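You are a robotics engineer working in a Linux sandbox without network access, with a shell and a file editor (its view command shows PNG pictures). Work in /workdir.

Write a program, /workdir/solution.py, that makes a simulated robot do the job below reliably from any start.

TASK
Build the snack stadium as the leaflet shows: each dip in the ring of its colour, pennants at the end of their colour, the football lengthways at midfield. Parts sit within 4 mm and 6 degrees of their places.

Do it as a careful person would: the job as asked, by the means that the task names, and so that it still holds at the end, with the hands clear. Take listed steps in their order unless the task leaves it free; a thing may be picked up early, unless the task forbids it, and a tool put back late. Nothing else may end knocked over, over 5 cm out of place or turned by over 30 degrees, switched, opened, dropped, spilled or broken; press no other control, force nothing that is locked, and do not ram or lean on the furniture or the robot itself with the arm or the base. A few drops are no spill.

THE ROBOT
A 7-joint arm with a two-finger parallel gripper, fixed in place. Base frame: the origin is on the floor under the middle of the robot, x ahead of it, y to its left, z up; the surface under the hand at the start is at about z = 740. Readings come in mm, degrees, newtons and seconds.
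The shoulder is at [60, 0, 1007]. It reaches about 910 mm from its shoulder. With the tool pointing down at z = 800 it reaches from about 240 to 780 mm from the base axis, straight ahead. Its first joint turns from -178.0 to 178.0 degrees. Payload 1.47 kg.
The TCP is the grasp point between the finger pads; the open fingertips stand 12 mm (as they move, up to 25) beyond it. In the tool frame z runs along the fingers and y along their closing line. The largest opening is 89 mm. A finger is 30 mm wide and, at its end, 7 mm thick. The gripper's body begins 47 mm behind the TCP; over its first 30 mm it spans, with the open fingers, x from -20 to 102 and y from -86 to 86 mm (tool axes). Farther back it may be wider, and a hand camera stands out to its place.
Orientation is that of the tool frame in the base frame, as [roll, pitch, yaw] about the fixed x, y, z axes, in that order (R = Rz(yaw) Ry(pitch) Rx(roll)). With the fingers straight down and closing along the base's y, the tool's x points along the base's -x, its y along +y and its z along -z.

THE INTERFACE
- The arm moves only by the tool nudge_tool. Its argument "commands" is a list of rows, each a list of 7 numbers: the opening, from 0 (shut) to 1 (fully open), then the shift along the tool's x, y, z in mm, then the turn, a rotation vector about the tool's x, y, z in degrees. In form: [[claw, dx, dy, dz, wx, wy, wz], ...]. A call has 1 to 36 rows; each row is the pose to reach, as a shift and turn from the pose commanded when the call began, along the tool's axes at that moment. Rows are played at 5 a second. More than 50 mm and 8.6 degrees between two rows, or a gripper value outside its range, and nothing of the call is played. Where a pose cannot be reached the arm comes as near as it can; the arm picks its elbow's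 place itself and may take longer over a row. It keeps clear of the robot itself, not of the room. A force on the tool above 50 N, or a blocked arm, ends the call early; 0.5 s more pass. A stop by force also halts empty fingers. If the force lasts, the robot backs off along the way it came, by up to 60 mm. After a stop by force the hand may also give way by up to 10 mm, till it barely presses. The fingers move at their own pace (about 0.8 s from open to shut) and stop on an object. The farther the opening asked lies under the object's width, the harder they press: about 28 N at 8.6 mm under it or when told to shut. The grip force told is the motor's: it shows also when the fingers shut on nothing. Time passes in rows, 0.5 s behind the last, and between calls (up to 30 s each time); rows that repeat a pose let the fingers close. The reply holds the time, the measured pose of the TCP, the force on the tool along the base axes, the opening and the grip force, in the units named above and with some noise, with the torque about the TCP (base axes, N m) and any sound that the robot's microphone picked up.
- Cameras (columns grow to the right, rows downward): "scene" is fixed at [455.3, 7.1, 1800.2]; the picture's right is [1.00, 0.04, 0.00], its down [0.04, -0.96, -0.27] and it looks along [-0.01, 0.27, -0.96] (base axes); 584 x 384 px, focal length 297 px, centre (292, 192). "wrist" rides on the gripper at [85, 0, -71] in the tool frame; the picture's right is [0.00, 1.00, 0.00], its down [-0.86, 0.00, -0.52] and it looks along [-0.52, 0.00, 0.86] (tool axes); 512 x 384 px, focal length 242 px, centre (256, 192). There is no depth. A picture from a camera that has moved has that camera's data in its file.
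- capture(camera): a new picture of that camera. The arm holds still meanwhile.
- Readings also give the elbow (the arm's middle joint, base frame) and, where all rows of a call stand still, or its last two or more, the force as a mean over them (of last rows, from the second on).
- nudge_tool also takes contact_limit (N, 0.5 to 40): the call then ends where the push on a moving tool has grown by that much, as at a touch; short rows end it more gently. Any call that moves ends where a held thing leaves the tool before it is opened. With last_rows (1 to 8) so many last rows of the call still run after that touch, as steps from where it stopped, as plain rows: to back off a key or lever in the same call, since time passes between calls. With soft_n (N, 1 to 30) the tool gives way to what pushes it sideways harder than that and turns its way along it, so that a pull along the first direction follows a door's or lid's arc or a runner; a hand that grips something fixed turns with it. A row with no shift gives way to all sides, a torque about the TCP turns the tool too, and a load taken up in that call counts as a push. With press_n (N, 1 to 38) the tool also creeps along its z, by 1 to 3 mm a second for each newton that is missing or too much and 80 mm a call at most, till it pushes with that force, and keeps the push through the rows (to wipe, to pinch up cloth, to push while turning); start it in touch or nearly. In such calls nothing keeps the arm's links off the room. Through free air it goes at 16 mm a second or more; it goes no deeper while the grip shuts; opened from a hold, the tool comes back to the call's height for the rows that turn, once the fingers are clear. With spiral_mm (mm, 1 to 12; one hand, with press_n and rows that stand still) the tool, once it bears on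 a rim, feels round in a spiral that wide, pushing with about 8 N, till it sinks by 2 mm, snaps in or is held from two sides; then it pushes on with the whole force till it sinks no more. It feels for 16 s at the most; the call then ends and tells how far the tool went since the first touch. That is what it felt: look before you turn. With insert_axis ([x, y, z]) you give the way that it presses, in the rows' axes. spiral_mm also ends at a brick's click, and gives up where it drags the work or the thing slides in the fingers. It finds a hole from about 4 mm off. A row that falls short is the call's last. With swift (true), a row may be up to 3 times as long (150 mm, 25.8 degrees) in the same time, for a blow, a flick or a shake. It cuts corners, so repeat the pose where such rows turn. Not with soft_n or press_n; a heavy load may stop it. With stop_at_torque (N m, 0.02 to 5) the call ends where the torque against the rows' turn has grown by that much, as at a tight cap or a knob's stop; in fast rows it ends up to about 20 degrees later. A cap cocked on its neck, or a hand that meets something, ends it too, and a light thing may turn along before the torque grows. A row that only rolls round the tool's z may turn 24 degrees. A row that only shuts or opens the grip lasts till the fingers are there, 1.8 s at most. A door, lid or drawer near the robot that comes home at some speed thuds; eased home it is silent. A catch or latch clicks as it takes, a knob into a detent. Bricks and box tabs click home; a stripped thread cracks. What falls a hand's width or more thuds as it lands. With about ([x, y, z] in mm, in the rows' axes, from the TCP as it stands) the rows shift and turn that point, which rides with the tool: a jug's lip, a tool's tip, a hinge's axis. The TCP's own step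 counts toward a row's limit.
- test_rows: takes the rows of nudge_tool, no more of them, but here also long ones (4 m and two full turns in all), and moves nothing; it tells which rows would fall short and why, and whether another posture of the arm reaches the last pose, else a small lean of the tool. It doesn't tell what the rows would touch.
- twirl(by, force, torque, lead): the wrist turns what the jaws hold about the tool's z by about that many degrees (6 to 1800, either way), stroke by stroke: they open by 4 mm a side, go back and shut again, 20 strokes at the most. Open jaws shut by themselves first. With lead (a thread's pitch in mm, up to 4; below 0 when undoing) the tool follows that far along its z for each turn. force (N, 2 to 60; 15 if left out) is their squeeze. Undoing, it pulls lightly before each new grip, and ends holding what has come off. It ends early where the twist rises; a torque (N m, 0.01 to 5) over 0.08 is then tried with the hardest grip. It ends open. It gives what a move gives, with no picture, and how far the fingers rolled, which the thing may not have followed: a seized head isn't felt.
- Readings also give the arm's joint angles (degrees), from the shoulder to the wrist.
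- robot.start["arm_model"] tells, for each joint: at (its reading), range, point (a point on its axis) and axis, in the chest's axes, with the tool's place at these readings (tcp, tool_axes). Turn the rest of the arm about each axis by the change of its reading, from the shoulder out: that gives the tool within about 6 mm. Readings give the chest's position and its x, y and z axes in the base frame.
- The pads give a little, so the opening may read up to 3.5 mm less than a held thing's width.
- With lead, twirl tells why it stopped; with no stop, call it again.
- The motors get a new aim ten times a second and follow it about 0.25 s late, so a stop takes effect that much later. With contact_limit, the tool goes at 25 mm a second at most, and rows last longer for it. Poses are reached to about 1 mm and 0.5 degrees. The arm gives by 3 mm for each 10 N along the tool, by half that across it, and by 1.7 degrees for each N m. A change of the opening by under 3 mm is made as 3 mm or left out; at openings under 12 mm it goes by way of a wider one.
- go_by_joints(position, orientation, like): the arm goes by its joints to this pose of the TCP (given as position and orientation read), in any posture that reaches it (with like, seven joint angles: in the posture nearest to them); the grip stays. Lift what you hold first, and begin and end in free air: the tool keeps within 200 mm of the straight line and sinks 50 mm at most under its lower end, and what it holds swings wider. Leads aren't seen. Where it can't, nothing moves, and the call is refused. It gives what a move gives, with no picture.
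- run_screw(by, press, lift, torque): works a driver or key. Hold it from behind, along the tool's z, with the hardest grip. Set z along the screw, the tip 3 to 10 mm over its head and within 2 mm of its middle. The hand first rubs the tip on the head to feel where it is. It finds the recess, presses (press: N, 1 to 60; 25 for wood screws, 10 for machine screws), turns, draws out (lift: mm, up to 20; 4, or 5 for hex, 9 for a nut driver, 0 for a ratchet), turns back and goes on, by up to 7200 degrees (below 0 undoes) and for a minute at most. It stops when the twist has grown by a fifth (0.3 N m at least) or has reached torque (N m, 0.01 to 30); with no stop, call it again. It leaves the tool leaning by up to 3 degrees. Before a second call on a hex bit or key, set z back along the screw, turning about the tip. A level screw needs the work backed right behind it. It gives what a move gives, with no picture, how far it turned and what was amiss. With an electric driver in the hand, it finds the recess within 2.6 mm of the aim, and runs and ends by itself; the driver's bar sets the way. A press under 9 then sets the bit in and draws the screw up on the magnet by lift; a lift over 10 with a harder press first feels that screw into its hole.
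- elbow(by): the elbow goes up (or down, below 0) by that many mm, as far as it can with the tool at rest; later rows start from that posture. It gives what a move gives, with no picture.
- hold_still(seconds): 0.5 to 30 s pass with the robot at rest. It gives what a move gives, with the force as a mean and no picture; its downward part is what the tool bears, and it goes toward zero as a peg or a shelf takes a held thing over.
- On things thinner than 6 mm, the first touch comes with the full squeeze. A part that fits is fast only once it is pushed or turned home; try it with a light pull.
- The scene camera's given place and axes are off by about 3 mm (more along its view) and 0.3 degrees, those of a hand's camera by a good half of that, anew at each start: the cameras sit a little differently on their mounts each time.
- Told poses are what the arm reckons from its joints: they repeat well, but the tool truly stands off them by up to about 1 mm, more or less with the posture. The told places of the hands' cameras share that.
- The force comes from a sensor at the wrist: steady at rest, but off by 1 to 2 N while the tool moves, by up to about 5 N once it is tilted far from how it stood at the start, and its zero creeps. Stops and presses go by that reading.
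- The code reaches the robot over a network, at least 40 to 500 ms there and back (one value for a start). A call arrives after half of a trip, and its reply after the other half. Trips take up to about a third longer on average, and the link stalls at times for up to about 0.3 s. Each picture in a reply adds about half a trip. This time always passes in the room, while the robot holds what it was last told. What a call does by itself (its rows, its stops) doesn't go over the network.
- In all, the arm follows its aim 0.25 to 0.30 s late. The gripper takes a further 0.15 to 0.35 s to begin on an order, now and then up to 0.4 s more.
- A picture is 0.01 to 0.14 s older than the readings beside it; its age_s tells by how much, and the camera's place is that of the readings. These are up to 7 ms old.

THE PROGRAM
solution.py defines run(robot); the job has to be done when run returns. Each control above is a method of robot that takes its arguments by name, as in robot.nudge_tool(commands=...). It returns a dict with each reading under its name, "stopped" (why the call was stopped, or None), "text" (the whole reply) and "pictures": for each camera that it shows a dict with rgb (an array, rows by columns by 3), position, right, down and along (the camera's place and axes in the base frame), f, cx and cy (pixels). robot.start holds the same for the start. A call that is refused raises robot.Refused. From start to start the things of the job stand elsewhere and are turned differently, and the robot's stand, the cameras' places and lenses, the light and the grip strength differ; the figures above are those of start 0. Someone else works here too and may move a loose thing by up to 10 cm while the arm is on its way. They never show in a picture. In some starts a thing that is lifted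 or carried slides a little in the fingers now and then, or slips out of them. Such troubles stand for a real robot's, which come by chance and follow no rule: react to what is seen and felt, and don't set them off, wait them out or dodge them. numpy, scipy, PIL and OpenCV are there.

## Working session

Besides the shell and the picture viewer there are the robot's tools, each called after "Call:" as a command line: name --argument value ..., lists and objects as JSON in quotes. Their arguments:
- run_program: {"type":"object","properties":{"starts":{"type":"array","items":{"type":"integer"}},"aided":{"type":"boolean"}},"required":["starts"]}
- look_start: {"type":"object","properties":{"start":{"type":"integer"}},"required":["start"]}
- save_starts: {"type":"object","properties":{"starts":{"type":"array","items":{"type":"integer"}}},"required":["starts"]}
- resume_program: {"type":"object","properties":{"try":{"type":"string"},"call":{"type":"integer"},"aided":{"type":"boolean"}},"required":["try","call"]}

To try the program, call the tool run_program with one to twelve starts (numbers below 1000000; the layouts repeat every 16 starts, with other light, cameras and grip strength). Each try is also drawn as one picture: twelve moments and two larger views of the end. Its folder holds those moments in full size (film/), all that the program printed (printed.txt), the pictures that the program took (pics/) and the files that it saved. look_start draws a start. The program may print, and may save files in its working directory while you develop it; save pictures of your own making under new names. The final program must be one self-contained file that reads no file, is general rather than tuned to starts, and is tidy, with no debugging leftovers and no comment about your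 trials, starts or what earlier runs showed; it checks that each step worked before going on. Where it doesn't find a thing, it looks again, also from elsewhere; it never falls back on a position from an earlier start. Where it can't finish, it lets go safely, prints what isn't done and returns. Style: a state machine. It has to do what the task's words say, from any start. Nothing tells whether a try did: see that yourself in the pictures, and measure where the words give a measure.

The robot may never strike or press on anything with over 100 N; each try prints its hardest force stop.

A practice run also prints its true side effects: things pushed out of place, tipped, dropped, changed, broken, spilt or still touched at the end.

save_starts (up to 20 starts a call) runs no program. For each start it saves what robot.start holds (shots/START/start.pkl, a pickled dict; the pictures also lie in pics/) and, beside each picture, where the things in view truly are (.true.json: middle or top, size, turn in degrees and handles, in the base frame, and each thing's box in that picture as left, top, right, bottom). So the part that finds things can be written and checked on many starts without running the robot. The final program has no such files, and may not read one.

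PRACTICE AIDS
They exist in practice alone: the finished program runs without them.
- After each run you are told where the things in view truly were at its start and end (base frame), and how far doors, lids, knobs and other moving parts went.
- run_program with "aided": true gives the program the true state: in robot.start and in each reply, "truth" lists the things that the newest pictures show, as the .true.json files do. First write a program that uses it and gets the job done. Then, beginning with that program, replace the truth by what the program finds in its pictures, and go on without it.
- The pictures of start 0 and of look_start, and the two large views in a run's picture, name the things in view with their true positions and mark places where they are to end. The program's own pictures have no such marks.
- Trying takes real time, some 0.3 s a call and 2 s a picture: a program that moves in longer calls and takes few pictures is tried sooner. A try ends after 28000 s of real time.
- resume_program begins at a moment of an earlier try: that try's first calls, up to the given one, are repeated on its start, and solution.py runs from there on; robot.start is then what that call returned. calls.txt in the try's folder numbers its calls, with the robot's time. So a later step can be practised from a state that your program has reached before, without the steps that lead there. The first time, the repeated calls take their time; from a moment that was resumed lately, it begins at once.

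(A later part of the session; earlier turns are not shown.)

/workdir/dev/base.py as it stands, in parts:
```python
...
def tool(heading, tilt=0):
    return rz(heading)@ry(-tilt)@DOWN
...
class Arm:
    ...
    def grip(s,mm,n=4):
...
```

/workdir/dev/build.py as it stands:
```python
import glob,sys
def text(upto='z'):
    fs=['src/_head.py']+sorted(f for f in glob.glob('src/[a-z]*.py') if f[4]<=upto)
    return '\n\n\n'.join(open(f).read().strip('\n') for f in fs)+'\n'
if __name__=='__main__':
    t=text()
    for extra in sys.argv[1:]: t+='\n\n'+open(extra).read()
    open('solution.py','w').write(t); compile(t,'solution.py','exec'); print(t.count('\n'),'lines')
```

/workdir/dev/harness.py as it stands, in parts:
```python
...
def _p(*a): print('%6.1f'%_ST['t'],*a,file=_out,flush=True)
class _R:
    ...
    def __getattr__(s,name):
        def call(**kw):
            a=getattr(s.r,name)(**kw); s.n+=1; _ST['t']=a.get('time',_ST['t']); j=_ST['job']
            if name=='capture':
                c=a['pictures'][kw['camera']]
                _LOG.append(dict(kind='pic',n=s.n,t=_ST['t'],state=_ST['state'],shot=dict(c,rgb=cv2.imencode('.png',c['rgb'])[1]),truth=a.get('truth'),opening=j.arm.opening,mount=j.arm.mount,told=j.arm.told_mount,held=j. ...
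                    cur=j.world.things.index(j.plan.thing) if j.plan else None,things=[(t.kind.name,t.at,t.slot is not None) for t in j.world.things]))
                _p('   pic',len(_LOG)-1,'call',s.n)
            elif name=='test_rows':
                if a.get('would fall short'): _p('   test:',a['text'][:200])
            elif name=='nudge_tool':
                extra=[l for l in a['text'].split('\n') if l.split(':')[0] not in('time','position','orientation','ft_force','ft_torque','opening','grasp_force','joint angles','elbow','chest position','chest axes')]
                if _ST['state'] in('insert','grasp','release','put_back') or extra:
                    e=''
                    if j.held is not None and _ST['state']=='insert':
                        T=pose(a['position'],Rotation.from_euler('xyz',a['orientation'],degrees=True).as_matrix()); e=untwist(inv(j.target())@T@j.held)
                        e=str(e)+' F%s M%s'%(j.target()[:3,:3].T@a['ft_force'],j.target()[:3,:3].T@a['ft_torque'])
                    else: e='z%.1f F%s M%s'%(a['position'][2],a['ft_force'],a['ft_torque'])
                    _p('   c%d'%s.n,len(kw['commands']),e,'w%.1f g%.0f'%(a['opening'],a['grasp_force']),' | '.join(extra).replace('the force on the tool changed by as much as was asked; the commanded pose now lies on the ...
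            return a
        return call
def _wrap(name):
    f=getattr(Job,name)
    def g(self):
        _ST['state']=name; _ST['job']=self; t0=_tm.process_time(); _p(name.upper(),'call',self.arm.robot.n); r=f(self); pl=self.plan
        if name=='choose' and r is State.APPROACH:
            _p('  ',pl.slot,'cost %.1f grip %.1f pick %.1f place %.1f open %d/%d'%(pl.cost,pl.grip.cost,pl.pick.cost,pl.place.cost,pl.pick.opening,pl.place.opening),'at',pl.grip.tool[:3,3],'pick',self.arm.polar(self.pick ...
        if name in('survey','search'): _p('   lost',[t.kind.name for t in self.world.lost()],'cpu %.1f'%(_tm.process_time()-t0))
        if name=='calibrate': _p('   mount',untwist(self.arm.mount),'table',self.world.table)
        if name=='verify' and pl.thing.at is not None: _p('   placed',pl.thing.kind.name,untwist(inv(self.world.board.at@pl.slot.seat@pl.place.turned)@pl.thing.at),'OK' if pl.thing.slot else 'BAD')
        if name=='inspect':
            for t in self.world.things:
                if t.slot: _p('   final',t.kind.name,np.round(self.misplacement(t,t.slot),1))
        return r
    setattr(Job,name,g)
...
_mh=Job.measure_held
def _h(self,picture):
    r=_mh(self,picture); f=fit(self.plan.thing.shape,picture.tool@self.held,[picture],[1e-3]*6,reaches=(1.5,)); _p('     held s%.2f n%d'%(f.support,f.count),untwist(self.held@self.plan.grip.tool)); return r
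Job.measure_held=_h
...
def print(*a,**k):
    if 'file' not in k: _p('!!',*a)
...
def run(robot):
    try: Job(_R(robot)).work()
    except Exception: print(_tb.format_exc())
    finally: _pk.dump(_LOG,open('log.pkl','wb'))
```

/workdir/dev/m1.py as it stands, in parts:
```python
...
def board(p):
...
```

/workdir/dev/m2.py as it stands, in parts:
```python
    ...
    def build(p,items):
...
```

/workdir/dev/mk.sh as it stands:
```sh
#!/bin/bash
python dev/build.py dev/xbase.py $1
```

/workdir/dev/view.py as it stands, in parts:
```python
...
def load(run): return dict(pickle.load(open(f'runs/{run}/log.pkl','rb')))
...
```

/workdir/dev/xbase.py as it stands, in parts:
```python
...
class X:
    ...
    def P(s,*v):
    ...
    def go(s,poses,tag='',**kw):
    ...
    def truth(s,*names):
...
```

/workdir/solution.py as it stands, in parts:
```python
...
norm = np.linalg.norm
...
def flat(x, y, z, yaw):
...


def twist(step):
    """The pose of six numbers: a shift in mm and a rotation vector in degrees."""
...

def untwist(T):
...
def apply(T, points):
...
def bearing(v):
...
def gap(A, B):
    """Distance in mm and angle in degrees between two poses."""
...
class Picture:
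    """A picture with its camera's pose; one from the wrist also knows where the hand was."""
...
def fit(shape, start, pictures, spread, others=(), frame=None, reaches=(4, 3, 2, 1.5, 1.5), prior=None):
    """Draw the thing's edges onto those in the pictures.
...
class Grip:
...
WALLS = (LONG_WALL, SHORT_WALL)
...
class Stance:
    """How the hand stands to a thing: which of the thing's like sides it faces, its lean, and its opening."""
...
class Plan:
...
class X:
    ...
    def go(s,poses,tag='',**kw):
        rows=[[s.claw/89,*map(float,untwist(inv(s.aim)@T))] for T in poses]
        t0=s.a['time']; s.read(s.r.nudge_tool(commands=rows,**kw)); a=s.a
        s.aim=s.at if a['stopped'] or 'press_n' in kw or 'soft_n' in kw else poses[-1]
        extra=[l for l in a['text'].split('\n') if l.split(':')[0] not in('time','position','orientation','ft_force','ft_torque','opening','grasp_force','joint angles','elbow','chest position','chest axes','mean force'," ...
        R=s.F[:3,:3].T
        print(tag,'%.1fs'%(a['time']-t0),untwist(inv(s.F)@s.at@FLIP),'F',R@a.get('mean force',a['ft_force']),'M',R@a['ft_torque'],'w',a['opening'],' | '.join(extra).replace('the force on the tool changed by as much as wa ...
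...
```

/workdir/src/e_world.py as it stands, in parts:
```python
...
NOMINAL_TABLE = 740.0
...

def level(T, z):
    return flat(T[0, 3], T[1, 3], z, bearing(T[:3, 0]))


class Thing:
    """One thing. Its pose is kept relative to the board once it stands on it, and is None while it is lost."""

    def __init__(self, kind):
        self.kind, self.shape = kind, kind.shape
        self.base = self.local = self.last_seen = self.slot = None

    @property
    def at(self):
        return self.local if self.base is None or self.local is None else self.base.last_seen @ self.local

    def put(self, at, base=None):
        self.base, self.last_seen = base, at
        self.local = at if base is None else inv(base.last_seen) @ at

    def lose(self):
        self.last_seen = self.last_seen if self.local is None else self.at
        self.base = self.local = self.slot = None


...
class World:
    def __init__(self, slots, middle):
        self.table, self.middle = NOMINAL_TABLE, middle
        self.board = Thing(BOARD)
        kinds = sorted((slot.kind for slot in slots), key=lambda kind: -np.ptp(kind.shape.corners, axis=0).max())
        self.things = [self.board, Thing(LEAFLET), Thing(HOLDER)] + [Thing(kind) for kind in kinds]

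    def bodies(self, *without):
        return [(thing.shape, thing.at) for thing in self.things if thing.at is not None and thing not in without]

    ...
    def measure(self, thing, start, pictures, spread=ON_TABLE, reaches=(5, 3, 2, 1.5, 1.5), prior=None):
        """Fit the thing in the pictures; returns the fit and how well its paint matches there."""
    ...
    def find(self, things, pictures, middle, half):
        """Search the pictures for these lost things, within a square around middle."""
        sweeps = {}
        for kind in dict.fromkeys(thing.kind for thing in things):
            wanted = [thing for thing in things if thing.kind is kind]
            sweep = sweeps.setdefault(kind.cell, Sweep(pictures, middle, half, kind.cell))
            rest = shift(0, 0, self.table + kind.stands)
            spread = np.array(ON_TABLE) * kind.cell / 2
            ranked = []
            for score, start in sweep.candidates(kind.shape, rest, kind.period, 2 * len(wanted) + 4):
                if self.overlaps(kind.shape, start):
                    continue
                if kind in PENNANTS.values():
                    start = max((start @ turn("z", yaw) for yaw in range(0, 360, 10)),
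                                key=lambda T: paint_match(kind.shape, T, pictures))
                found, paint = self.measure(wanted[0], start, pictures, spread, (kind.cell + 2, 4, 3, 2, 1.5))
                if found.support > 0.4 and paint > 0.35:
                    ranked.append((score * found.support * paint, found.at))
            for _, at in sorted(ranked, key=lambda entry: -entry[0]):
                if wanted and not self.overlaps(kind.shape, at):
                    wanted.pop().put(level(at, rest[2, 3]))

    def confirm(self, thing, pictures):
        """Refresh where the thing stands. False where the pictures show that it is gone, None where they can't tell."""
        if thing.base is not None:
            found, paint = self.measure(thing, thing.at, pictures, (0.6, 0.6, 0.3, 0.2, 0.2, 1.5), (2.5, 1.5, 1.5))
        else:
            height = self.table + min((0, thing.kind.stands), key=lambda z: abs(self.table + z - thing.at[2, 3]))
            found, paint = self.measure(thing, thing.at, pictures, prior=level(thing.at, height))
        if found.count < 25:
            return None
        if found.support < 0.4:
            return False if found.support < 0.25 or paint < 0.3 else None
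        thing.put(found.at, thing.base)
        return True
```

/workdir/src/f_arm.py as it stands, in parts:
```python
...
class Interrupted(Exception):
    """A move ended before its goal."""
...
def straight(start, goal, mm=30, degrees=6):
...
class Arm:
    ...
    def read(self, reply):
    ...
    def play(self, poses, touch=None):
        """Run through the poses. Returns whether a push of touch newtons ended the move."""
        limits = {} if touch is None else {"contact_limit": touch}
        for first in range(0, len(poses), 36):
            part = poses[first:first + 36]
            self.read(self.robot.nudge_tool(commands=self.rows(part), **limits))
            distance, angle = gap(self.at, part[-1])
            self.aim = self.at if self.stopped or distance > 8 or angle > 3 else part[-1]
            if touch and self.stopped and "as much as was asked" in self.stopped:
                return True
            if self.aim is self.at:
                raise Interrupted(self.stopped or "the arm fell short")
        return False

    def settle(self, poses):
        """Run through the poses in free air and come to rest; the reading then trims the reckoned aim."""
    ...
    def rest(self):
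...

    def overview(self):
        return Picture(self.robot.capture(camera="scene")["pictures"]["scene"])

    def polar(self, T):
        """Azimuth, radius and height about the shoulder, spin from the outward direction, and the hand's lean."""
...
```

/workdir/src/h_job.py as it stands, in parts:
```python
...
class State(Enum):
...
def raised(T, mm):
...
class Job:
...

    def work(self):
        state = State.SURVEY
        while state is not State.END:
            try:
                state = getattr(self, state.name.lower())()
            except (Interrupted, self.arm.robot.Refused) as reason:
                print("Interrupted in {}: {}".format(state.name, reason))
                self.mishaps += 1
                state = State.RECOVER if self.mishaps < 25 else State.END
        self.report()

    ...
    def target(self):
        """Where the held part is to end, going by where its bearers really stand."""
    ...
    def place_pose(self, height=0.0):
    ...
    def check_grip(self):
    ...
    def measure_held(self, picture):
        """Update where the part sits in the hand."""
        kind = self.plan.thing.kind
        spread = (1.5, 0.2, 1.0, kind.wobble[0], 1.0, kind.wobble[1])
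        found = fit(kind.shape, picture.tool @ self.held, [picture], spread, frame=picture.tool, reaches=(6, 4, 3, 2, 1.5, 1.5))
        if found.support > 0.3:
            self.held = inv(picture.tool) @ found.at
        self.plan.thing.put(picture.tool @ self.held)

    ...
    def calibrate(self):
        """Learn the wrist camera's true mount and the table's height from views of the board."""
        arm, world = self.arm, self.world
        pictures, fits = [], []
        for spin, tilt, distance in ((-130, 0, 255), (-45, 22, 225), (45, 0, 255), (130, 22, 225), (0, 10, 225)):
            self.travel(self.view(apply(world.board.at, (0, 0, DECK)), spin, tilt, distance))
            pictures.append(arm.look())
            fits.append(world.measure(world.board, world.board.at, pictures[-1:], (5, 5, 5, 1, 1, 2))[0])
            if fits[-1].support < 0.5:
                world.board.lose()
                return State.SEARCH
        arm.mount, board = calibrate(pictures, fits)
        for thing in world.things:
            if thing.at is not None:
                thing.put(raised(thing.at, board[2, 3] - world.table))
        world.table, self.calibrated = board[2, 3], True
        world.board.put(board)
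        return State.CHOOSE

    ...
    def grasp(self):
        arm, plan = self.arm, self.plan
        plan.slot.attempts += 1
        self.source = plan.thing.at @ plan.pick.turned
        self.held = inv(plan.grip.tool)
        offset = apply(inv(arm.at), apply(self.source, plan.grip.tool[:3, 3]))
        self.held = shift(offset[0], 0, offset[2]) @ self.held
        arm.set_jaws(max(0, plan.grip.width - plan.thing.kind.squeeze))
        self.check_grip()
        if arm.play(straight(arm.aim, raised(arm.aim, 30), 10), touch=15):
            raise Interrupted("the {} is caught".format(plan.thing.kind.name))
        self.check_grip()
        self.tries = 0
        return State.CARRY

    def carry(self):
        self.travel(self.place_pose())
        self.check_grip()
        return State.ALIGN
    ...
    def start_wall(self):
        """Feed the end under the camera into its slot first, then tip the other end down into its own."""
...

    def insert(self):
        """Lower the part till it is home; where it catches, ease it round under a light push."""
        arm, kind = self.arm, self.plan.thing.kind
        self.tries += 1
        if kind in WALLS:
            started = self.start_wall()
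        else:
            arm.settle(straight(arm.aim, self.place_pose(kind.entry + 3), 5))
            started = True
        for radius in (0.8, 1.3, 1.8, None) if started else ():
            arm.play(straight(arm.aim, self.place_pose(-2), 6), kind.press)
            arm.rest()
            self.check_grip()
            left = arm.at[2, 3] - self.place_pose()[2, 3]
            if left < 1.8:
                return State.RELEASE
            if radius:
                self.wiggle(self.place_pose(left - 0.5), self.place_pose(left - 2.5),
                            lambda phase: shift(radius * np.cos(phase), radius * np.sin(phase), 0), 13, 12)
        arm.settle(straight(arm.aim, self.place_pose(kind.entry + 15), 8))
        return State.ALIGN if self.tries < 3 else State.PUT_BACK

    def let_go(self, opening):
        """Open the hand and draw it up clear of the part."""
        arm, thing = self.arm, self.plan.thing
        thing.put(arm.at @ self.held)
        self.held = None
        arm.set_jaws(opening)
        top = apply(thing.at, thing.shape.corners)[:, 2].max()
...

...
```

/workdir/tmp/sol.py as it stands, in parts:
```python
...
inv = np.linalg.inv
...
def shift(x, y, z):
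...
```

```bash
cd /workdir && cat > tmp/x1.py <<'E'
def run(robot):
    x=X(robot); x.F=x.F@shift(-3,1.15,-43)
    def up():
        z=(inv(x.F)@x.at)[2,3]
        x.go([shift(0,0,d)@x.aim for d in np.arange(3,41-z,3)],'  up',soft_n=1)
    def to(dx,dy,*r):
        T=x.P(dx,dy,34,*r); x.go([T]*5,'pre'); 
    for dx,dy,r,kw in [(1.5,0,(0,0,0),{}),(0,1.5,(0,0,0),{}),(-1.3,-1.3,(0,0,0),{}),(0,0,(0,-1.5,0),{}),(3,0,(0,0,0),dict(spiral_mm=4)),(0,-3,(0,0,0),dict(spiral_mm=4))]:
        print('---',dx,dy,r,kw); to(dx,dy,*r)
        if kw: x.go([x.aim]*10,'spiral',press_n=10,**kw)
        else: x.go([x.aim]*12,'press',press_n=10,soft_n=1)
        x.go([x.aim]*12,'press',press_n=10,soft_n=1)
        up()
    x.truth('tower','field')
E
dev/mk.sh tmp/x1.py
```

```text
1433 lines
```

Call:
resume_program --try "011_start0" --call 210

```text
start 0: the program ran to its end; ended at 542 s after 25 calls; force stops 0; side effects: st tower1 is still touched; picture: runs/014_start0/film.png
truly, at the start (base frame, mm): stadium field middle [363.0, 322.0, 761.0], turned -45.0 degrees; corner tower middle [128.0, 437.0, 778.0], turned -80.0 degrees; corner tower middle [226.0, 529.0, 778.0], turned -32.0 degrees; corner tower middle [502.0, 532.0, 778.0], turned 21.0 degrees; corner tower middle [356.0, 610.0, 778.0], turned -23.0 degrees; long stadium wall middle [174.0, 572.0, 777.0], turned 41.0 degrees; long stadium wall middle [148.0, 602.0, 777.0], turned 41.0 degrees; short stadium wall middle [121.0, 632.0, 777.0], turned 41.0 degrees; short stadium wall middle [95.0, 662.0, 777.0], turned 41.0 degrees; salsa dip middle [512.0, 170.0, 758.0], turned -45.0 degrees; guacamole dip middle [463.0, 105.0, 758.0], turned -74.0 degrees; queso dip middle [604.0, 77.0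, 758.0], turned -42.0 degrees; sour cream dip middle [508.0, 19.0, 758.0], turned -41.0 degrees; goal post middle [765.0, 302.0, 792.0], turned -16.0 degrees; goal post middle [617.0, 332.0, 792.0], turned -180.0 degrees; scoreboard middle [617.0, 151.0, 767.0], turned 131.0 degrees
truly, at the end (base frame, mm): stadium field middle [361.0, 321.0, 761.0], turned -45.0 degrees; corner tower middle [128.0, 437.0, 778.0], turned -80.0 degrees; corner tower middle [545.0, 292.0, 821.0], turned -45.0 degrees; corner tower middle [502.0, 532.0, 778.0], turned 21.0 degrees; corner tower middle [356.0, 610.0, 778.0], turned -23.0 degrees; long stadium wall middle [174.0, 572.0, 777.0], turned 41.0 degrees; long stadium wall middle [148.0, 602.0, 777.0], turned 41.0 degrees; short stadium wall middle [121.0, 632.0, 777.0], turned 41.0 degrees; short stadium wall middle [95.0, 662.0, 777.0], turned 41.0 degrees; salsa dip middle [370.0, 418.0, 770.0], turned 45.0 degrees; guacamole dip middle [458.0, 330.0, 770.0], turned -44.0 degrees; queso dip middle [265.0, 312.0, 770.0], turned -27.0 degrees; sour cream dip middle [352.0, 226.0, 770.0], turned -11.0 degrees; goal post middle [281.0, 402.0, 804.0], turned -45.0 degrees; goal post middle [441.0, 241.0, 804.0], turned 135.0 degrees; scoreboard middle [617.0, 151.0, 767.0], turned 131.0 degrees
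    0.  ] w 35.8 
--- 0 1.5 (0, 0, 0) {}
pre 1.8s [-0.11  1.36 34.64 -0.1  -0.2  -0.1 ] F [-0.02 -0.07 -0.37] M [-0.01 -0.01  0.  ] w 35.8 
press 3.1s [-0.42 -0.21 -0.17 -0.1   0.1  -0.1 ] F [-0.99 -0.93  2.37] M [0.19 0.12 0.05] w 35.8 
press 3.2s [-0.48  0.15 -0.16 -0.3   0.1   0.  ] F [-0.63  0.26  9.44] M [ 0.2  0.2 -0. ] w 35.8 
  up 3.3s [-3.17  1.03 32.67 -2.01 -1.29 -0.32] F [-0.22 -0.07 -0.4 ] M [ 0.01 -0.04 -0.  ] w 35.8 
--- -1.3 -1.3 (0, 0, 0) {}
pre 1.8s [-1.05 -0.26 34.04  0.   -0.2   0.2 ] F [-0.07  0.04 -0.37] M [-0.01  0.    0.  ] w 35.8 
press 3.1s [-1.27 -0.48 -0.26  0.    0.1   0.1 ] F [-2.04 -0.11  2.82] M [ 0.08 -0.08 -0.12] w 35.8 
press 3.1s [-1.27 -0.62 -0.26  0.   -0.    0.1 ] F [-0.24  0.18  9.15] M [ 0.16  0.1  -0.03] w 35.8 
  up 3.4s [-0.37 -1.11 31.83 -0.6   0.6   0.1 ] F [ 0.14 -0.   -0.5 ] M [-0.01  0.02  0.  ] w 35.8 
--- 0 0 (0, -1.5, 0) {}
pre 1.7s [ 0.29 -0.2  33.73  0.   -1.5   0.2 ] F [ 0.05 -0.04 -0.33] M [-0.01  0.01  0.  ] w 35.8 
press 3.2s [ 1.24 -0.06 29.82  0.01 -1.    0.3 ] F [-1.    0.45  7.98] M [ 0.07  0.14 -0.01] w 35.8 
press 3.1s [ 1.53 -0.06 29.82  0.   -0.7   0.3 ] F [0.09 0.13 9.47] M [0.   0.03 0.  ] w 35.8 
  up 1.4s [-1.72  0.11 30.55  0.1  -0.5   0.3 ] F [-0.08 -0.07 -0.4 ] M [-0.01 -0.01  0.  ] w 35.8 
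--- 3 0 (0, 0, 0) {'spiral_mm': 4}
pre 1.7s [ 3.14  0.21 34.8  -0.3  -0.2  -0.2 ] F [-0.05 -0.04 -0.44] M [ 0.01  0.01 -0.  ] w 35.8 
spiral 13.1s [-2.76 -0.97 -0.34  0.1  -0.1  -0.3 ] F [-0.49 -0.11  6.27] M [ 0.01 -0.05 -0.01] w 35.8 the tool went since the first touch: [-3.6, -5.2, -30.1] | stopped in row 10: it sank and bears again, or is held from two sides; the commanded pose is now the measured one
press 3.2s [-2.62 -1.25 -0.44  0.2  -0.1  -0.2 ] F [-0.94  0.03  8.48] M [-0.16  0.12  0.01] w 35.8 
  up 3.3s [-4.96 -1.43 32.38  0.7  -0.3  -0.2 ] F [-0.15 -0.28 -0.4 ] M [ 0.04 -0.01 -0.  ] w 35.8 
--- 0 -3 (0, 0, 0) {'spiral_mm': 4}
pre 1.8s [ 0.62 -3.24 33.52  0.3   0.1  -0.2 ] F [ 0.03 -0.15 -0.21] M [-0.01 -0.01 -0.01] w 35.8 
spiral 9.4s [-4.53 -1.17 -0.62  0.29 -0.2  -0.9 ] F [-0.68 -0.26  5.92] M [0.01 0.01 0.01] w 35.8 the tool went since the first touch: [-5.2, -2.4, -30.1] | stopped in row 10: it sank and bears again, or is held from two sides; the commanded pose is now the measured one
press 3.1s [-4.18 -1.1  -0.73  0.19 -0.3  -0.9 ] F [-1.03  0.15  8.42] M [-0.18  0.11  0.07] w 35.8 
  up 3.4s [-4.05 -0.37 31.47  0.38 -1.   -0.9 ] F [-0.14  0.   -0.3 ] M [-0.01 -0.01 -0.01] w 35.8
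```

```bash
cd /workdir && python - <<'E'
import re
def sub(f,a,b):
    t=open(f).read(); assert t.count(a)==1,(f,a,t.count(a)); open(f,'w').write(t.replace(a,b))
# ground plane
sub('src/e_world.py','''def level(T, z):
    return flat(T[0, 3], T[1, 3], z, bearing(T[:3, 0]))


''','')
sub('src/e_world.py','''        self.table, self.middle = NOMINAL_TABLE, middle
''','''        self.middle, self.ground = middle, shift(*middle)
''')
sub('src/e_world.py','''    def bodies(self, *without):''','''    @property
    def table(self):
        return self.ground[2, 3]

    def level(self, T, height=0.0):
        """The pose, set upright at this height over the table."""
        T = inv(self.ground) @ T
        return self.ground @ flat(T[0, 3], T[1, 3], height, bearing(T[:3, 0]))

    def bodies(self, *without):''')
sub('src/e_world.py','put(level(at, rest[2, 3]))','put(self.level(at, kind.stands))')
sub('src/e_world.py','''            height = self.table + min((0, thing.kind.stands), key=lambda z: abs(self.table + z - thing.at[2, 3]))
            found, paint = self.measure(thing, thing.at, pictures, prior=level(thing.at, height))''','''            height = min((0, thing.kind.stands), key=lambda z: abs(self.table + z - thing.at[2, 3]))
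            found, paint = self.measure(thing, thing.at, pictures, prior=self.level(thing.at, height))''')
sub('src/h_job.py','''        arm.mount, board = calibrate(pictures, fits)
        for thing in world.things:
            if thing.at is not None:
                thing.put(raised(thing.at, board[2, 3] - world.table))
        world.table, self.calibrated = board[2, 3], True
        world.board.put(board)
''','''        arm.mount, world.ground = calibrate(pictures, fits)
        for thing in world.things:
            if thing.at is not None:
                thing.put(world.level(thing.at, thing.kind.stands))
        world.board.put(world.ground)
        self.calibrated = True
''')
# arm
sub('src/f_arm.py','''            distance, angle = gap(self.at, part[-1])
            self.aim = self.at if self.stopped or distance > 8 or angle > 3 else part[-1]
            if touch and self.stopped and "as much as was asked" in self.stopped:
                return True
            if self.aim is self.at:
                raise Interrupted(self.stopped or "the arm fell short")
        return False
''','''            if touch and "as much as was asked" in (self.stopped or ""):
                way = [a @ twist(s * untwist(inv(a) @ b)) for a, b in zip([self.aim] + part, part) for s in np.linspace(0, 1, 16)]
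                self.aim = min(way, key=lambda T: np.hypot(*gap(T, self.at)))
                return True
            distance, angle = gap(self.at, part[-1])
            if self.stopped or distance > 8 or angle > 3:
                self.aim = self.at
                raise Interrupted(self.stopped or "the arm fell short")
            self.aim = part[-1]
        return False

    def press(self, newtons, seconds, **manner):
        """Creep straight down till the push is this strong."""
        rows = self.rows([self.aim] * int(min(5 * seconds, 36)))
        self.read(self.robot.nudge_tool(commands=rows, press_n=newtons, insert_axis=(-self.aim[2, :3]).tolist(), **manner))
        self.aim = self.at
''')
sub('src/f_arm.py','''    def overview(self):
        return Picture(self.robot.capture(camera="scene")["pictures"]["scene"])

''','')
sub('src/h_job.py','''        """Update where the part sits in the hand."""
        kind = self.plan.thing.kind
        spread = (1.5, 0.2, 1.0, kind.wobble[0], 1.0, kind.wobble[1])
        found = fit(kind.shape, picture.tool @ self.held, [picture], spread, frame=picture.tool, reaches=(6, 4, 3, 2, 1.5, 1.5))
        if found.support > 0.3:
            self.held = inv(picture.tool) @ found.at
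''','''        """Take the part's place in the hand from the picture where it has slid since it was gripped."""
        kind, expected = self.plan.thing.kind, picture.tool @ self.held
        spread = (3, 0.2, 3, kind.wobble[0], 3, kind.wobble[1])
        found = fit(kind.shape, expected, [picture], spread, frame=picture.tool, reaches=(8, 6, 4, 3, 2, 1.5, 1.5))
        slid = norm(apply(found.at, kind.shape.corners) - apply(expected, kind.shape.corners), axis=1).max()
        if found.support > 0.3 and slid > 2.5:
            self.held = inv(picture.tool) @ found.at
''')
t=open('src/h_job.py').read()
a=t.index('    def insert(self):'); b=t.index('    def let_go(')
t=t[:a]+'''    def height_left(self):
        return (inv(self.target()) @ self.arm.at @ self.held)[2, 3]

    def insert(self):
        """Press the part home with a yielding hand; where it stands on a rim, feel round for the hole."""
        arm, kind = self.arm, self.plan.thing.kind
        self.tries += 1
        if kind.entry < 10:
            arm.play(straight(arm.aim, self.place_pose(-2), 6), kind.press)
            arm.rest()
        elif self.height_left() > kind.entry:
            if kind in WALLS:
                self.start_wall()
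            else:
                arm.settle(straight(arm.aim, self.place_pose(kind.entry + 3), 5))
        for newtons in (8, 12, 20) if kind.entry >= 10 else ():
            arm.press(newtons, 1.5 + self.height_left() / 14, soft_n=1)
            self.check_grip()
            if self.height_left() > kind.entry - 4:
                arm.press(10, 2, spiral_mm=4)
            if self.height_left() < 1.5:
                break
        self.check_grip()
        if self.height_left() < max(2.5, kind.entry - 6):
            return State.RELEASE
        if arm.play(straight(arm.aim, self.place_pose(kind.entry + 15), 8), touch=5 + arm.force[2].clip(0)):
            return State.RELEASE
        return State.ALIGN if self.tries < 3 else State.PUT_BACK

'''+t[b:]
open('src/h_job.py','w').write(t)
sub('src/h_job.py','''        self.check_grip()
        if arm.play(straight(arm.aim, raised(arm.aim, 30), 10), touch=15):
            raise Interrupted("the {} is caught".format(plan.thing.kind.name))
        self.check_grip()
        self.tries = 0
        return State.CARRY
''','''        self.check_grip()
        self.tries = 0
        offset = (inv(self.target()) @ self.source)[:3, 3]
        if norm(offset[:2]) < 3 and offset[2] < plan.thing.kind.entry - 3:
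            return State.INSERT
        if arm.play(straight(arm.aim, raised(arm.aim, 30), 10), touch=5):
            return State.PUT_BACK
        self.check_grip()
        return State.CARRY
''')
# harness: quieter, stop hook
sub('dev/harness.py',"'chest position','chest axes')]","'chest position','chest axes','mean force',\"joints allow a turn about the tool's z of\")]")
sub('dev/harness.py',"_p('   c%d'%s.n,len(kw['commands']),e,","_p('   c%d'%s.n,len(kw['commands']),''.join(k[:2]+str(round(v,1)) for k,v in kw.items() if k not in('commands','insert_axis')),e,")
sub('dev/harness.py',"r=_mh(self,picture); f=fit(self.plan.thing.shape,picture.tool@self.held,[picture],[1e-3]*6,reaches=(1.5,)); _p('     held s%.2f n%d'%(f.support,f.count),untwist(self.held@self.plan.grip.tool)); return r","k=self.plan.thing.kind; h=self.held; r=_mh(self,picture); f=fit(k.shape,picture.tool@h,[picture],(3,.2,3,k.wobble[0],3,k.wobble[1]),frame=picture.tool,reaches=(8,6,4,3,2,1.5,1.5)); _p('     held s%.2f n%d'%(f.support,f.count),untwist(inv(picture.tool)@f.at@inv(h)),'SLID' if self.held is not h else ''); return r")
sub('dev/harness.py',"r=f(self); pl=self.plan","_snap(self,name); r=f(self); pl=self.plan")
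sub('dev/harness.py',"def _wrap(name):","""import copy as _cp, os as _os
_SN={}
def _snap(j,name):
    W=j.world; pl=j.plan; ix=W.things.index
    _SN[j.arm.robot.n]=dict(state=name,aim=j.arm.aim,claw=j.arm.claw,mount=j.arm.mount,told=j.arm.told_mount,shoulder=j.arm.shoulder,ground=W.ground,middle=W.middle,
      things=[(None if t.base is None else ix(t.base),t.local,t.last_seen,None if t.slot is None else j.slots.index(t.slot)) for t in W.things],
      plan=None if pl is None else (ix(pl.thing),j.slots.index(pl.slot),(pl.grip.tool,pl.grip.width,pl.grip.cost),vars(pl.pick),vars(pl.place)),held=j.held,source=j.source,calibrated=j.calibrated)
def _restore(robot,d):
    st=dict(robot.start); st.update(d['start']); robot=_R(robot); robot.start=dict(d['start'],**{k:v for k,v in robot.start.items() if k not in('pictures','arm_model')}); robot.n=d['n']
    j=Job(robot); W=j.world; j.arm.aim,j.arm.claw,j.arm.mount,j.arm.told_mount,j.arm.shoulder=d['aim'],d['claw'],d['mount'],d['told'],d['shoulder']; W.ground,W.middle=d['ground'],d['middle']
    for t,(b,l,s,k) in zip(W.things,d['things']): t.base,t.local,t.last_seen,t.slot=None if b is None else W.things[b],l,s,None if k is None else j.slots[k]
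    if d['plan']: a,b,g,p,q=d['plan']; j.plan=Plan(0,W.things[a],j.slots[b],Grip(*g),Stance(**p),Stance(**q))
    j.held,j.source,j.calibrated,j.surveys=d['held'],d['source'],d['calibrated'],1; _ST['job']=j
    return j
_STOP=lambda j,name: False
def _wrap(name):""")
sub('dev/harness.py',"        _ST['state']=name;","        if _STOP(self,name): return State.END\n        _ST['state']=name;")
sub('dev/harness.py',"""    try: Job(_R(robot)).work()
    except Exception: print(_tb.format_exc())
    finally: _pk.dump(_LOG,open('log.pkl','wb'))""","""    try:
        if '_RESUME' in globals(): j=_restore(robot,_RESUME); _go(j,State[_RESUME['state'].upper()])
        else: Job(_R(robot)).work()
    except Exception: print(_tb.format_exc())
    finally: _pk.dump(_LOG,open('log.pkl','wb')); _pk.dump(_SN,open('snaps.pkl','wb'))
def _go(j,state): j.work(state)""")
sub('src/h_job.py','''    def work(self):
        state = State.SURVEY
''','''    def work(self, state=State.SURVEY):
''')
E
cat > dev/resume.py <<'E'
"""usage: resume.py RUN CALL [extra.py]: builds solution.py that carries on from that snapshot"""
import sys,pickle,base64,zlib,re; sys.path.insert(0,'dev'); import build, numpy as np
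run,n=sys.argv[1],int(sys.argv[2]); d=pickle.load(open(f'runs/{run}/snaps.pkl','rb'))[n]
s=pickle.load(open('shots/0/start.pkl','rb'))
s={k:v for k,v in s.items() if k!='truth'}
for c in s['pictures'].values(): c['rgb']=np.zeros_like(c['rgb'])
d['start']=s; d['n']=n
t=build.text()+'\n\n'+open('dev/harness.py').read()+'\nimport base64,zlib\n_RESUME=_pk.loads(zlib.decompress(base64.b64decode(%r)))\n'%base64.b64encode(zlib.compress(pickle.dumps(d)))
for f in sys.argv[3:]: t+='\n'+open(f).read()
open('solution.py','w').write(t); compile(t,'solution.py','exec'); print('resume',d['state'],n)
E
cat > tmp/stop_walls.py <<'E'
_STOP=lambda j,name: name=='insert' and j.plan.slot.step>=6 or name in('put_back','recover')
E
python dev/build.py dev/harness.py tmp/stop_walls.py
```

```text
1503 lines
```

Call:
run_program --starts '[0,1,2,3]' --aided true

```text
start 0: the program ran to its end; ended at 648 s after 298 calls; force stops 0; side effects: st wall3 is still touched; picture: runs/015_start0/film.png
truly, at the start (base frame, mm): stadium field middle [363.0, 322.0, 761.0], turned -45.0 degrees; corner tower middle [128.0, 437.0, 778.0], turned -80.0 degrees; corner tower middle [226.0, 529.0, 778.0], turned -32.0 degrees; corner tower middle [502.0, 532.0, 778.0], turned 21.0 degrees; corner tower middle [356.0, 610.0, 778.0], turned -23.0 degrees; long stadium wall middle [174.0, 572.0, 777.0], turned 41.0 degrees; long stadium wall middle [148.0, 602.0, 777.0], turned 41.0 degrees; short stadium wall middle [121.0, 632.0, 777.0], turned 41.0 degrees; short stadium wall middle [95.0, 662.0, 777.0], turned 41.0 degrees; salsa dip middle [512.0, 170.0, 758.0], turned -45.0 degrees; guacamole dip middle [463.0, 105.0, 758.0], turned -74.0 degrees; queso dip middle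 [604.0, 77.0, 758.0], turned -42.0 degrees; sour cream dip middle [508.0, 19.0, 758.0], turned -41.0 degrees; goal post middle [765.0, 302.0, 792.0], turned -16.0 degrees; goal post middle [617.0, 332.0, 792.0], turned -180.0 degrees; scoreboard middle [617.0, 151.0, 767.0], turned 131.0 degrees
truly, at the end (base frame, mm): stadium field middle [363.0, 322.0, 761.0], turned -45.0 degrees; corner tower middle [334.0, 506.0, 789.0], turned -135.0 degrees; corner tower middle [547.0, 296.0, 789.0], turned -45.0 degrees; corner tower middle [179.0, 349.0, 789.0], turned 45.0 degrees; corner tower middle [393.0, 138.0, 789.0], turned -44.0 degrees; long stadium wall middle [174.0, 572.0, 777.0], turned 41.0 degrees; long stadium wall middle [148.0, 602.0, 777.0], turned 41.0 degrees; short stadium wall middle [121.0, 632.0, 777.0], turned 41.0 degrees; short stadium wall middle [470.0, 218.0, 869.0], turned 46.0 degrees; salsa dip middle [371.0, 418.0, 770.0], turned 46.0 degrees; guacamole dip middle [460.0, 332.0, 770.0], turned -43.0 degrees; queso dip middle [268.0, 313.0, 770.0], turned -24.0 degrees; sour cream dip middle [356.0, 227.0, 770.0], turned -10.0 degrees; goal post middle [283.0, 401.0, 804.0], turned -45.0 degrees; goal post middle [444.0, 243.0, 804.0], turned 135.0 degrees; scoreboard middle [617.0, 151.0, 767.0], turned 131.0 degrees
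Not done: the long wall at (0, 110) on the board
Not done: the long wall at (0, -110) on the board
Not done: the short wall at (150, 0) on the board
Not done: the short wall at (-150, 0) on the board
Not done: the scoreboard at (0, 110) on the board
Not done: the blue pennant at (-150, 110) on the board
Not done: the orange pennant at (150, 110) on the board
Not done: the orange pennant at (150, -110) on the board
Not done: the blue pennant at (-150, -110) on the board

start 1: the program ran to its end; ended at 568 s after 281 calls; force stops 0; side effects: st wall2 is still touched; picture: runs/015_start1/film.png
truly, at the start (base frame, mm): stadium field middle [419.0, 416.0, 761.0], turned -43.0 degrees; corner tower middle [162.0, 469.0, 778.0], turned 151.0 degrees; corner tower middle [233.0, 534.0, 778.0], turned -55.0 degrees; corner tower middle [382.0, 707.0, 778.0], turned 101.0 degrees; corner tower middle [296.0, 608.0, 778.0], turned -174.0 degrees; long stadium wall middle [203.0, 601.0, 777.0], turned 45.0 degrees; long stadium wall middle [175.0, 629.0, 777.0], turned 45.0 degrees; short stadium wall middle [147.0, 658.0, 777.0], turned 45.0 degrees; short stadium wall middle [119.0, 686.0, 777.0], turned 45.0 degrees; salsa dip middle [521.0, 202.0, 758.0], turned 132.0 degrees; guacamole dip middle [484.0, 136.0, 758.0], turned -151.0 degrees; queso dip middle [597.0, 155.0, 758.0], turned 128.0 degrees; sour cream dip middle [560.0, 87.0, 758.0], turned -62.0 degrees; goal post middle [636.0, 465.0, 792.0], turned -45.0 degrees; goal post middle [709.0, 372.0, 792.0], turned 91.0 degrees; scoreboard middle [653.0, 181.0, 767.0], turned -47.0 degrees
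truly, at the end (base frame, mm): stadium field middle [419.0, 416.0, 761.0], turned -43.0 degrees; corner tower middle [454.0, 233.0, 789.0], turned 137.0 degrees; corner tower middle [604.0, 395.0, 789.0], turned -43.0 degrees; corner tower middle [384.0, 599.0, 789.0], turned 47.0 degrees; corner tower middle [234.0, 438.0, 789.0], turned 137.0 degrees; long stadium wall middle [203.0, 601.0, 777.0], turned 45.0 degrees; long stadium wall middle [175.0, 629.0, 777.0], turned 45.0 degrees; short stadium wall middle [529.0, 314.0, 868.0], turned 47.0 degrees; short stadium wall middle [119.0, 686.0, 777.0], turned 45.0 degrees; salsa dip middle [423.0, 512.0, 770.0], turned -166.0 degrees; guacamole dip middle [515.0, 429.0, 770.0], turned -134.0 degrees; queso dip middle [324.0, 404.0, 770.0], turned 176.0 degrees; sour cream dip middle [414.0, 320.0, 770.0], turned -30.0 degrees; goal post middle [502.0, 340.0, 804.0], turned -43.0 degrees; goal post middle [337.0, 493.0, 804.0], turned 137.0 degrees; scoreboard middle [653.0, 181.0, 767.0], turned -47.0 degrees
Not done: the long wall at (0, 110) on the board
Not done: the long wall at (0, -110) on the board
Not done: the short wall at (150, 0) on the board
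Not done: the short wall at (-150, 0) on the board
Not done: the scoreboard at (0, 110) on the board
Not done: the blue pennant at (-150, 110) on the board
Not done: the orange pennant at (150, 110) on the board
Not done: the orange pennant at (150, -110) on the board
Not done: the blue pennant at (-150, -110) on the board

start 2: the program ran to its end; ended at 192 s after 83 calls; force stops 0; side effects: st dip white is still touched; picture: runs/015_start2/film.png
truly, at the start (base frame, mm): stadium field middle [378.0, 293.0, 761.0], turned -45.0 degrees; corner tower middle [114.0, 342.0, 778.0], turned -26.0 degrees; corner tower middle [186.0, 409.0, 778.0], turned -151.0 degrees; corner tower middle [322.0, 619.0, 778.0], turned 30.0 degrees; corner tower middle [391.0, 576.0, 778.0], turned 78.0 degrees; long stadium wall middle [169.0, 474.0, 777.0], turned 46.0 degrees; long stadium wall middle [140.0, 502.0, 777.0], turned 46.0 degrees; short stadium wall middle [112.0, 530.0, 777.0], turned 46.0 degrees; short stadium wall middle [83.0, 558.0, 777.0], turned 46.0 degrees; salsa dip middle [528.0, 123.0, 758.0], turned -40.0 degrees; guacamole dip middle [444.0, 42.0, 758.0], turned -32.0 degrees; queso dip middle [599.0, 84.0, 758.0], turned -53.0 degrees; sour cream dip middle [524.0, -14.0, 758.0], turned -19.0 degrees; goal post middle [599.0, 215.0, 792.0], turned 154.0 degrees; goal post middle [584.0, 373.0, 792.0], turned 4.0 degrees; scoreboard middle [782.0, 156.0, 767.0], turned -48.0 degrees
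truly, at the end (base frame, mm): stadium field middle [378.0, 293.0, 761.0], turned -45.0 degrees; corner tower middle [114.0, 342.0, 778.0], turned -26.0 degrees; corner tower middle [186.0, 409.0, 778.0], turned -151.0 degrees; corner tower middle [322.0, 619.0, 778.0], turned 30.0 degrees; corner tower middle [391.0, 576.0, 778.0], turned 78.0 degrees; long stadium wall middle [169.0, 474.0, 777.0], turned 46.0 degrees; long stadium wall middle [140.0, 502.0, 777.0], turned 46.0 degrees; short stadium wall middle [112.0, 530.0, 777.0], turned 46.0 degrees; short stadium wall middle [83.0, 558.0, 777.0], turned 46.0 degrees; salsa dip middle [528.0, 123.0, 758.0], turned -40.0 degrees; guacamole dip middle [444.0, 42.0, 758.0], turned -32.0 degrees; queso dip middle [599.0, 84.0, 758.0], turned -53.0 degrees; sour cream dip middle [368.0, 195.0, 792.0], turned 12.0 degrees; goal post middle [599.0, 215.0, 792.0], turned 154.0 degrees; goal post middle [584.0, 373.0, 792.0], turned 4.0 degrees; scoreboard middle [782.0, 156.0, 767.0], turned -48.0 degrees
Not done: the red dip at (-62, 74) on the board
Not done: the green dip at (62, 74) on the board
Not done: the yellow dip at (-62, -74) on the board
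Not done: the white dip at (62, -74) on the board
Not done: the goal post at (-113, 0) on the board
Not done: the goal post at (113, 0) on the board
Not done: the football at (0, 0) on the board
Not done: the tower at (-150, 110) on the board
Not done: the tower at (150, 110) on the board
Not done: the tower at (150, -110) on the board
Not done: the tower at (-150, -110) on the board
Not done: the long wall at (0, 110) on the board
Not done: the long wall at (0, -110) on the board
Not done: the short wall at (150, 0) on the board
Not done: the short wall at (-150, 0) on the board
Not done: the scoreboard at (0, 110) on the board
Not done: the blue pennant at (-150, 110) on the board
Not done: the orange pennant at (150, 110) on the board
Not done: the orange pennant at (150, -110) on the board
Not done: the blue pennant at (-150, -110) on the board

start 3: the program ran to its end; ended at 271 s after 125 calls; force stops 0; side effects: st dip red is still touched; picture: runs/015_start3/film.png
truly, at the start (base frame, mm): stadium field middle [343.0, 400.0, 761.0], turned -45.0 degrees; corner tower middle [87.0, 438.0, 778.0], turned -43.0 degrees; corner tower middle [169.0, 546.0, 778.0], turned -145.0 degrees; corner tower middle [128.0, 483.0, 778.0], turned 111.0 degrees; corner tower middle [222.0, 590.0, 778.0], turned -7.0 degrees; long stadium wall middle [151.0, 636.0, 777.0], turned 43.0 degrees; long stadium wall middle [124.0, 666.0, 777.0], turned 43.0 degrees; short stadium wall middle [97.0, 695.0, 777.0], turned 43.0 degrees; short stadium wall middle [70.0, 725.0, 777.0], turned 43.0 degrees; salsa dip middle [477.0, 202.0, 758.0], turned -45.0 degrees; guacamole dip middle [417.0, 154.0, 758.0], turned 160.0 degrees; queso dip middle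 [528.0, 151.0, 758.0], turned -46.0 degrees; sour cream dip middle [460.0, 90.0, 758.0], turned 51.0 degrees; goal post middle [526.0, 461.0, 792.0], turned 32.0 degrees; goal post middle [598.0, 335.0, 792.0], turned -59.0 degrees; scoreboard middle [533.0, 246.0, 767.0], turned -30.0 degrees
truly, at the end (base frame, mm): stadium field middle [343.0, 399.0, 761.0], turned -45.0 degrees; corner tower middle [87.0, 438.0, 778.0], turned -43.0 degrees; corner tower middle [169.0, 546.0, 778.0], turned -145.0 degrees; corner tower middle [128.0, 483.0, 778.0], turned 111.0 degrees; corner tower middle [222.0, 590.0, 778.0], turned -7.0 degrees; long stadium wall middle [151.0, 636.0, 777.0], turned 43.0 degrees; long stadium wall middle [124.0, 666.0, 777.0], turned 43.0 degrees; short stadium wall middle [97.0, 695.0, 777.0], turned 43.0 degrees; short stadium wall middle [70.0, 725.0, 777.0], turned 43.0 degrees; salsa dip middle [349.0, 491.0, 789.0], turned -16.0 degrees; guacamole dip middle [417.0, 154.0, 758.0], turned 160.0 degrees; queso dip middle [247.0, 391.0, 770.0], turned 29.0 degrees; sour cream dip middle [335.0, 303.0, 770.0], turned 110.0 degrees; goal post middle [526.0, 461.0, 792.0], turned 32.0 degrees; goal post middle [598.0, 335.0, 792.0], turned -59.0 degrees; scoreboard middle [533.0, 246.0, 767.0], turned -30.0 degrees
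Not done: the red dip at (-62, 74) on the board
Not done: the green dip at (62, 74) on the board
Not done: the goal post at (-113, 0) on the board
Not done: the goal post at (113, 0) on the board
Not done: the football at (0, 0) on the board
Not done: the tower at (-150, 110) on the board
Not done: the tower at (150, 110) on the board
Not done: the tower at (150, -110) on the board
Not done: the tower at (-150, -110) on the board
Not done: the long wall at (0, 110) on the board
Not done: the long wall at (0, -110) on the board
Not done: the short wall at (150, 0) on the board
Not done: the short wall at (-150, 0) on the board
Not done: the scoreboard at (0, 110) on the board
Not done: the blue pennant at (-150, 110) on the board
Not done: the orange pennant at (150, 110) on the board
Not done: the orange pennant at (150, -110) on the board
Not done: the blue pennant at (-150, -110) on the board
```

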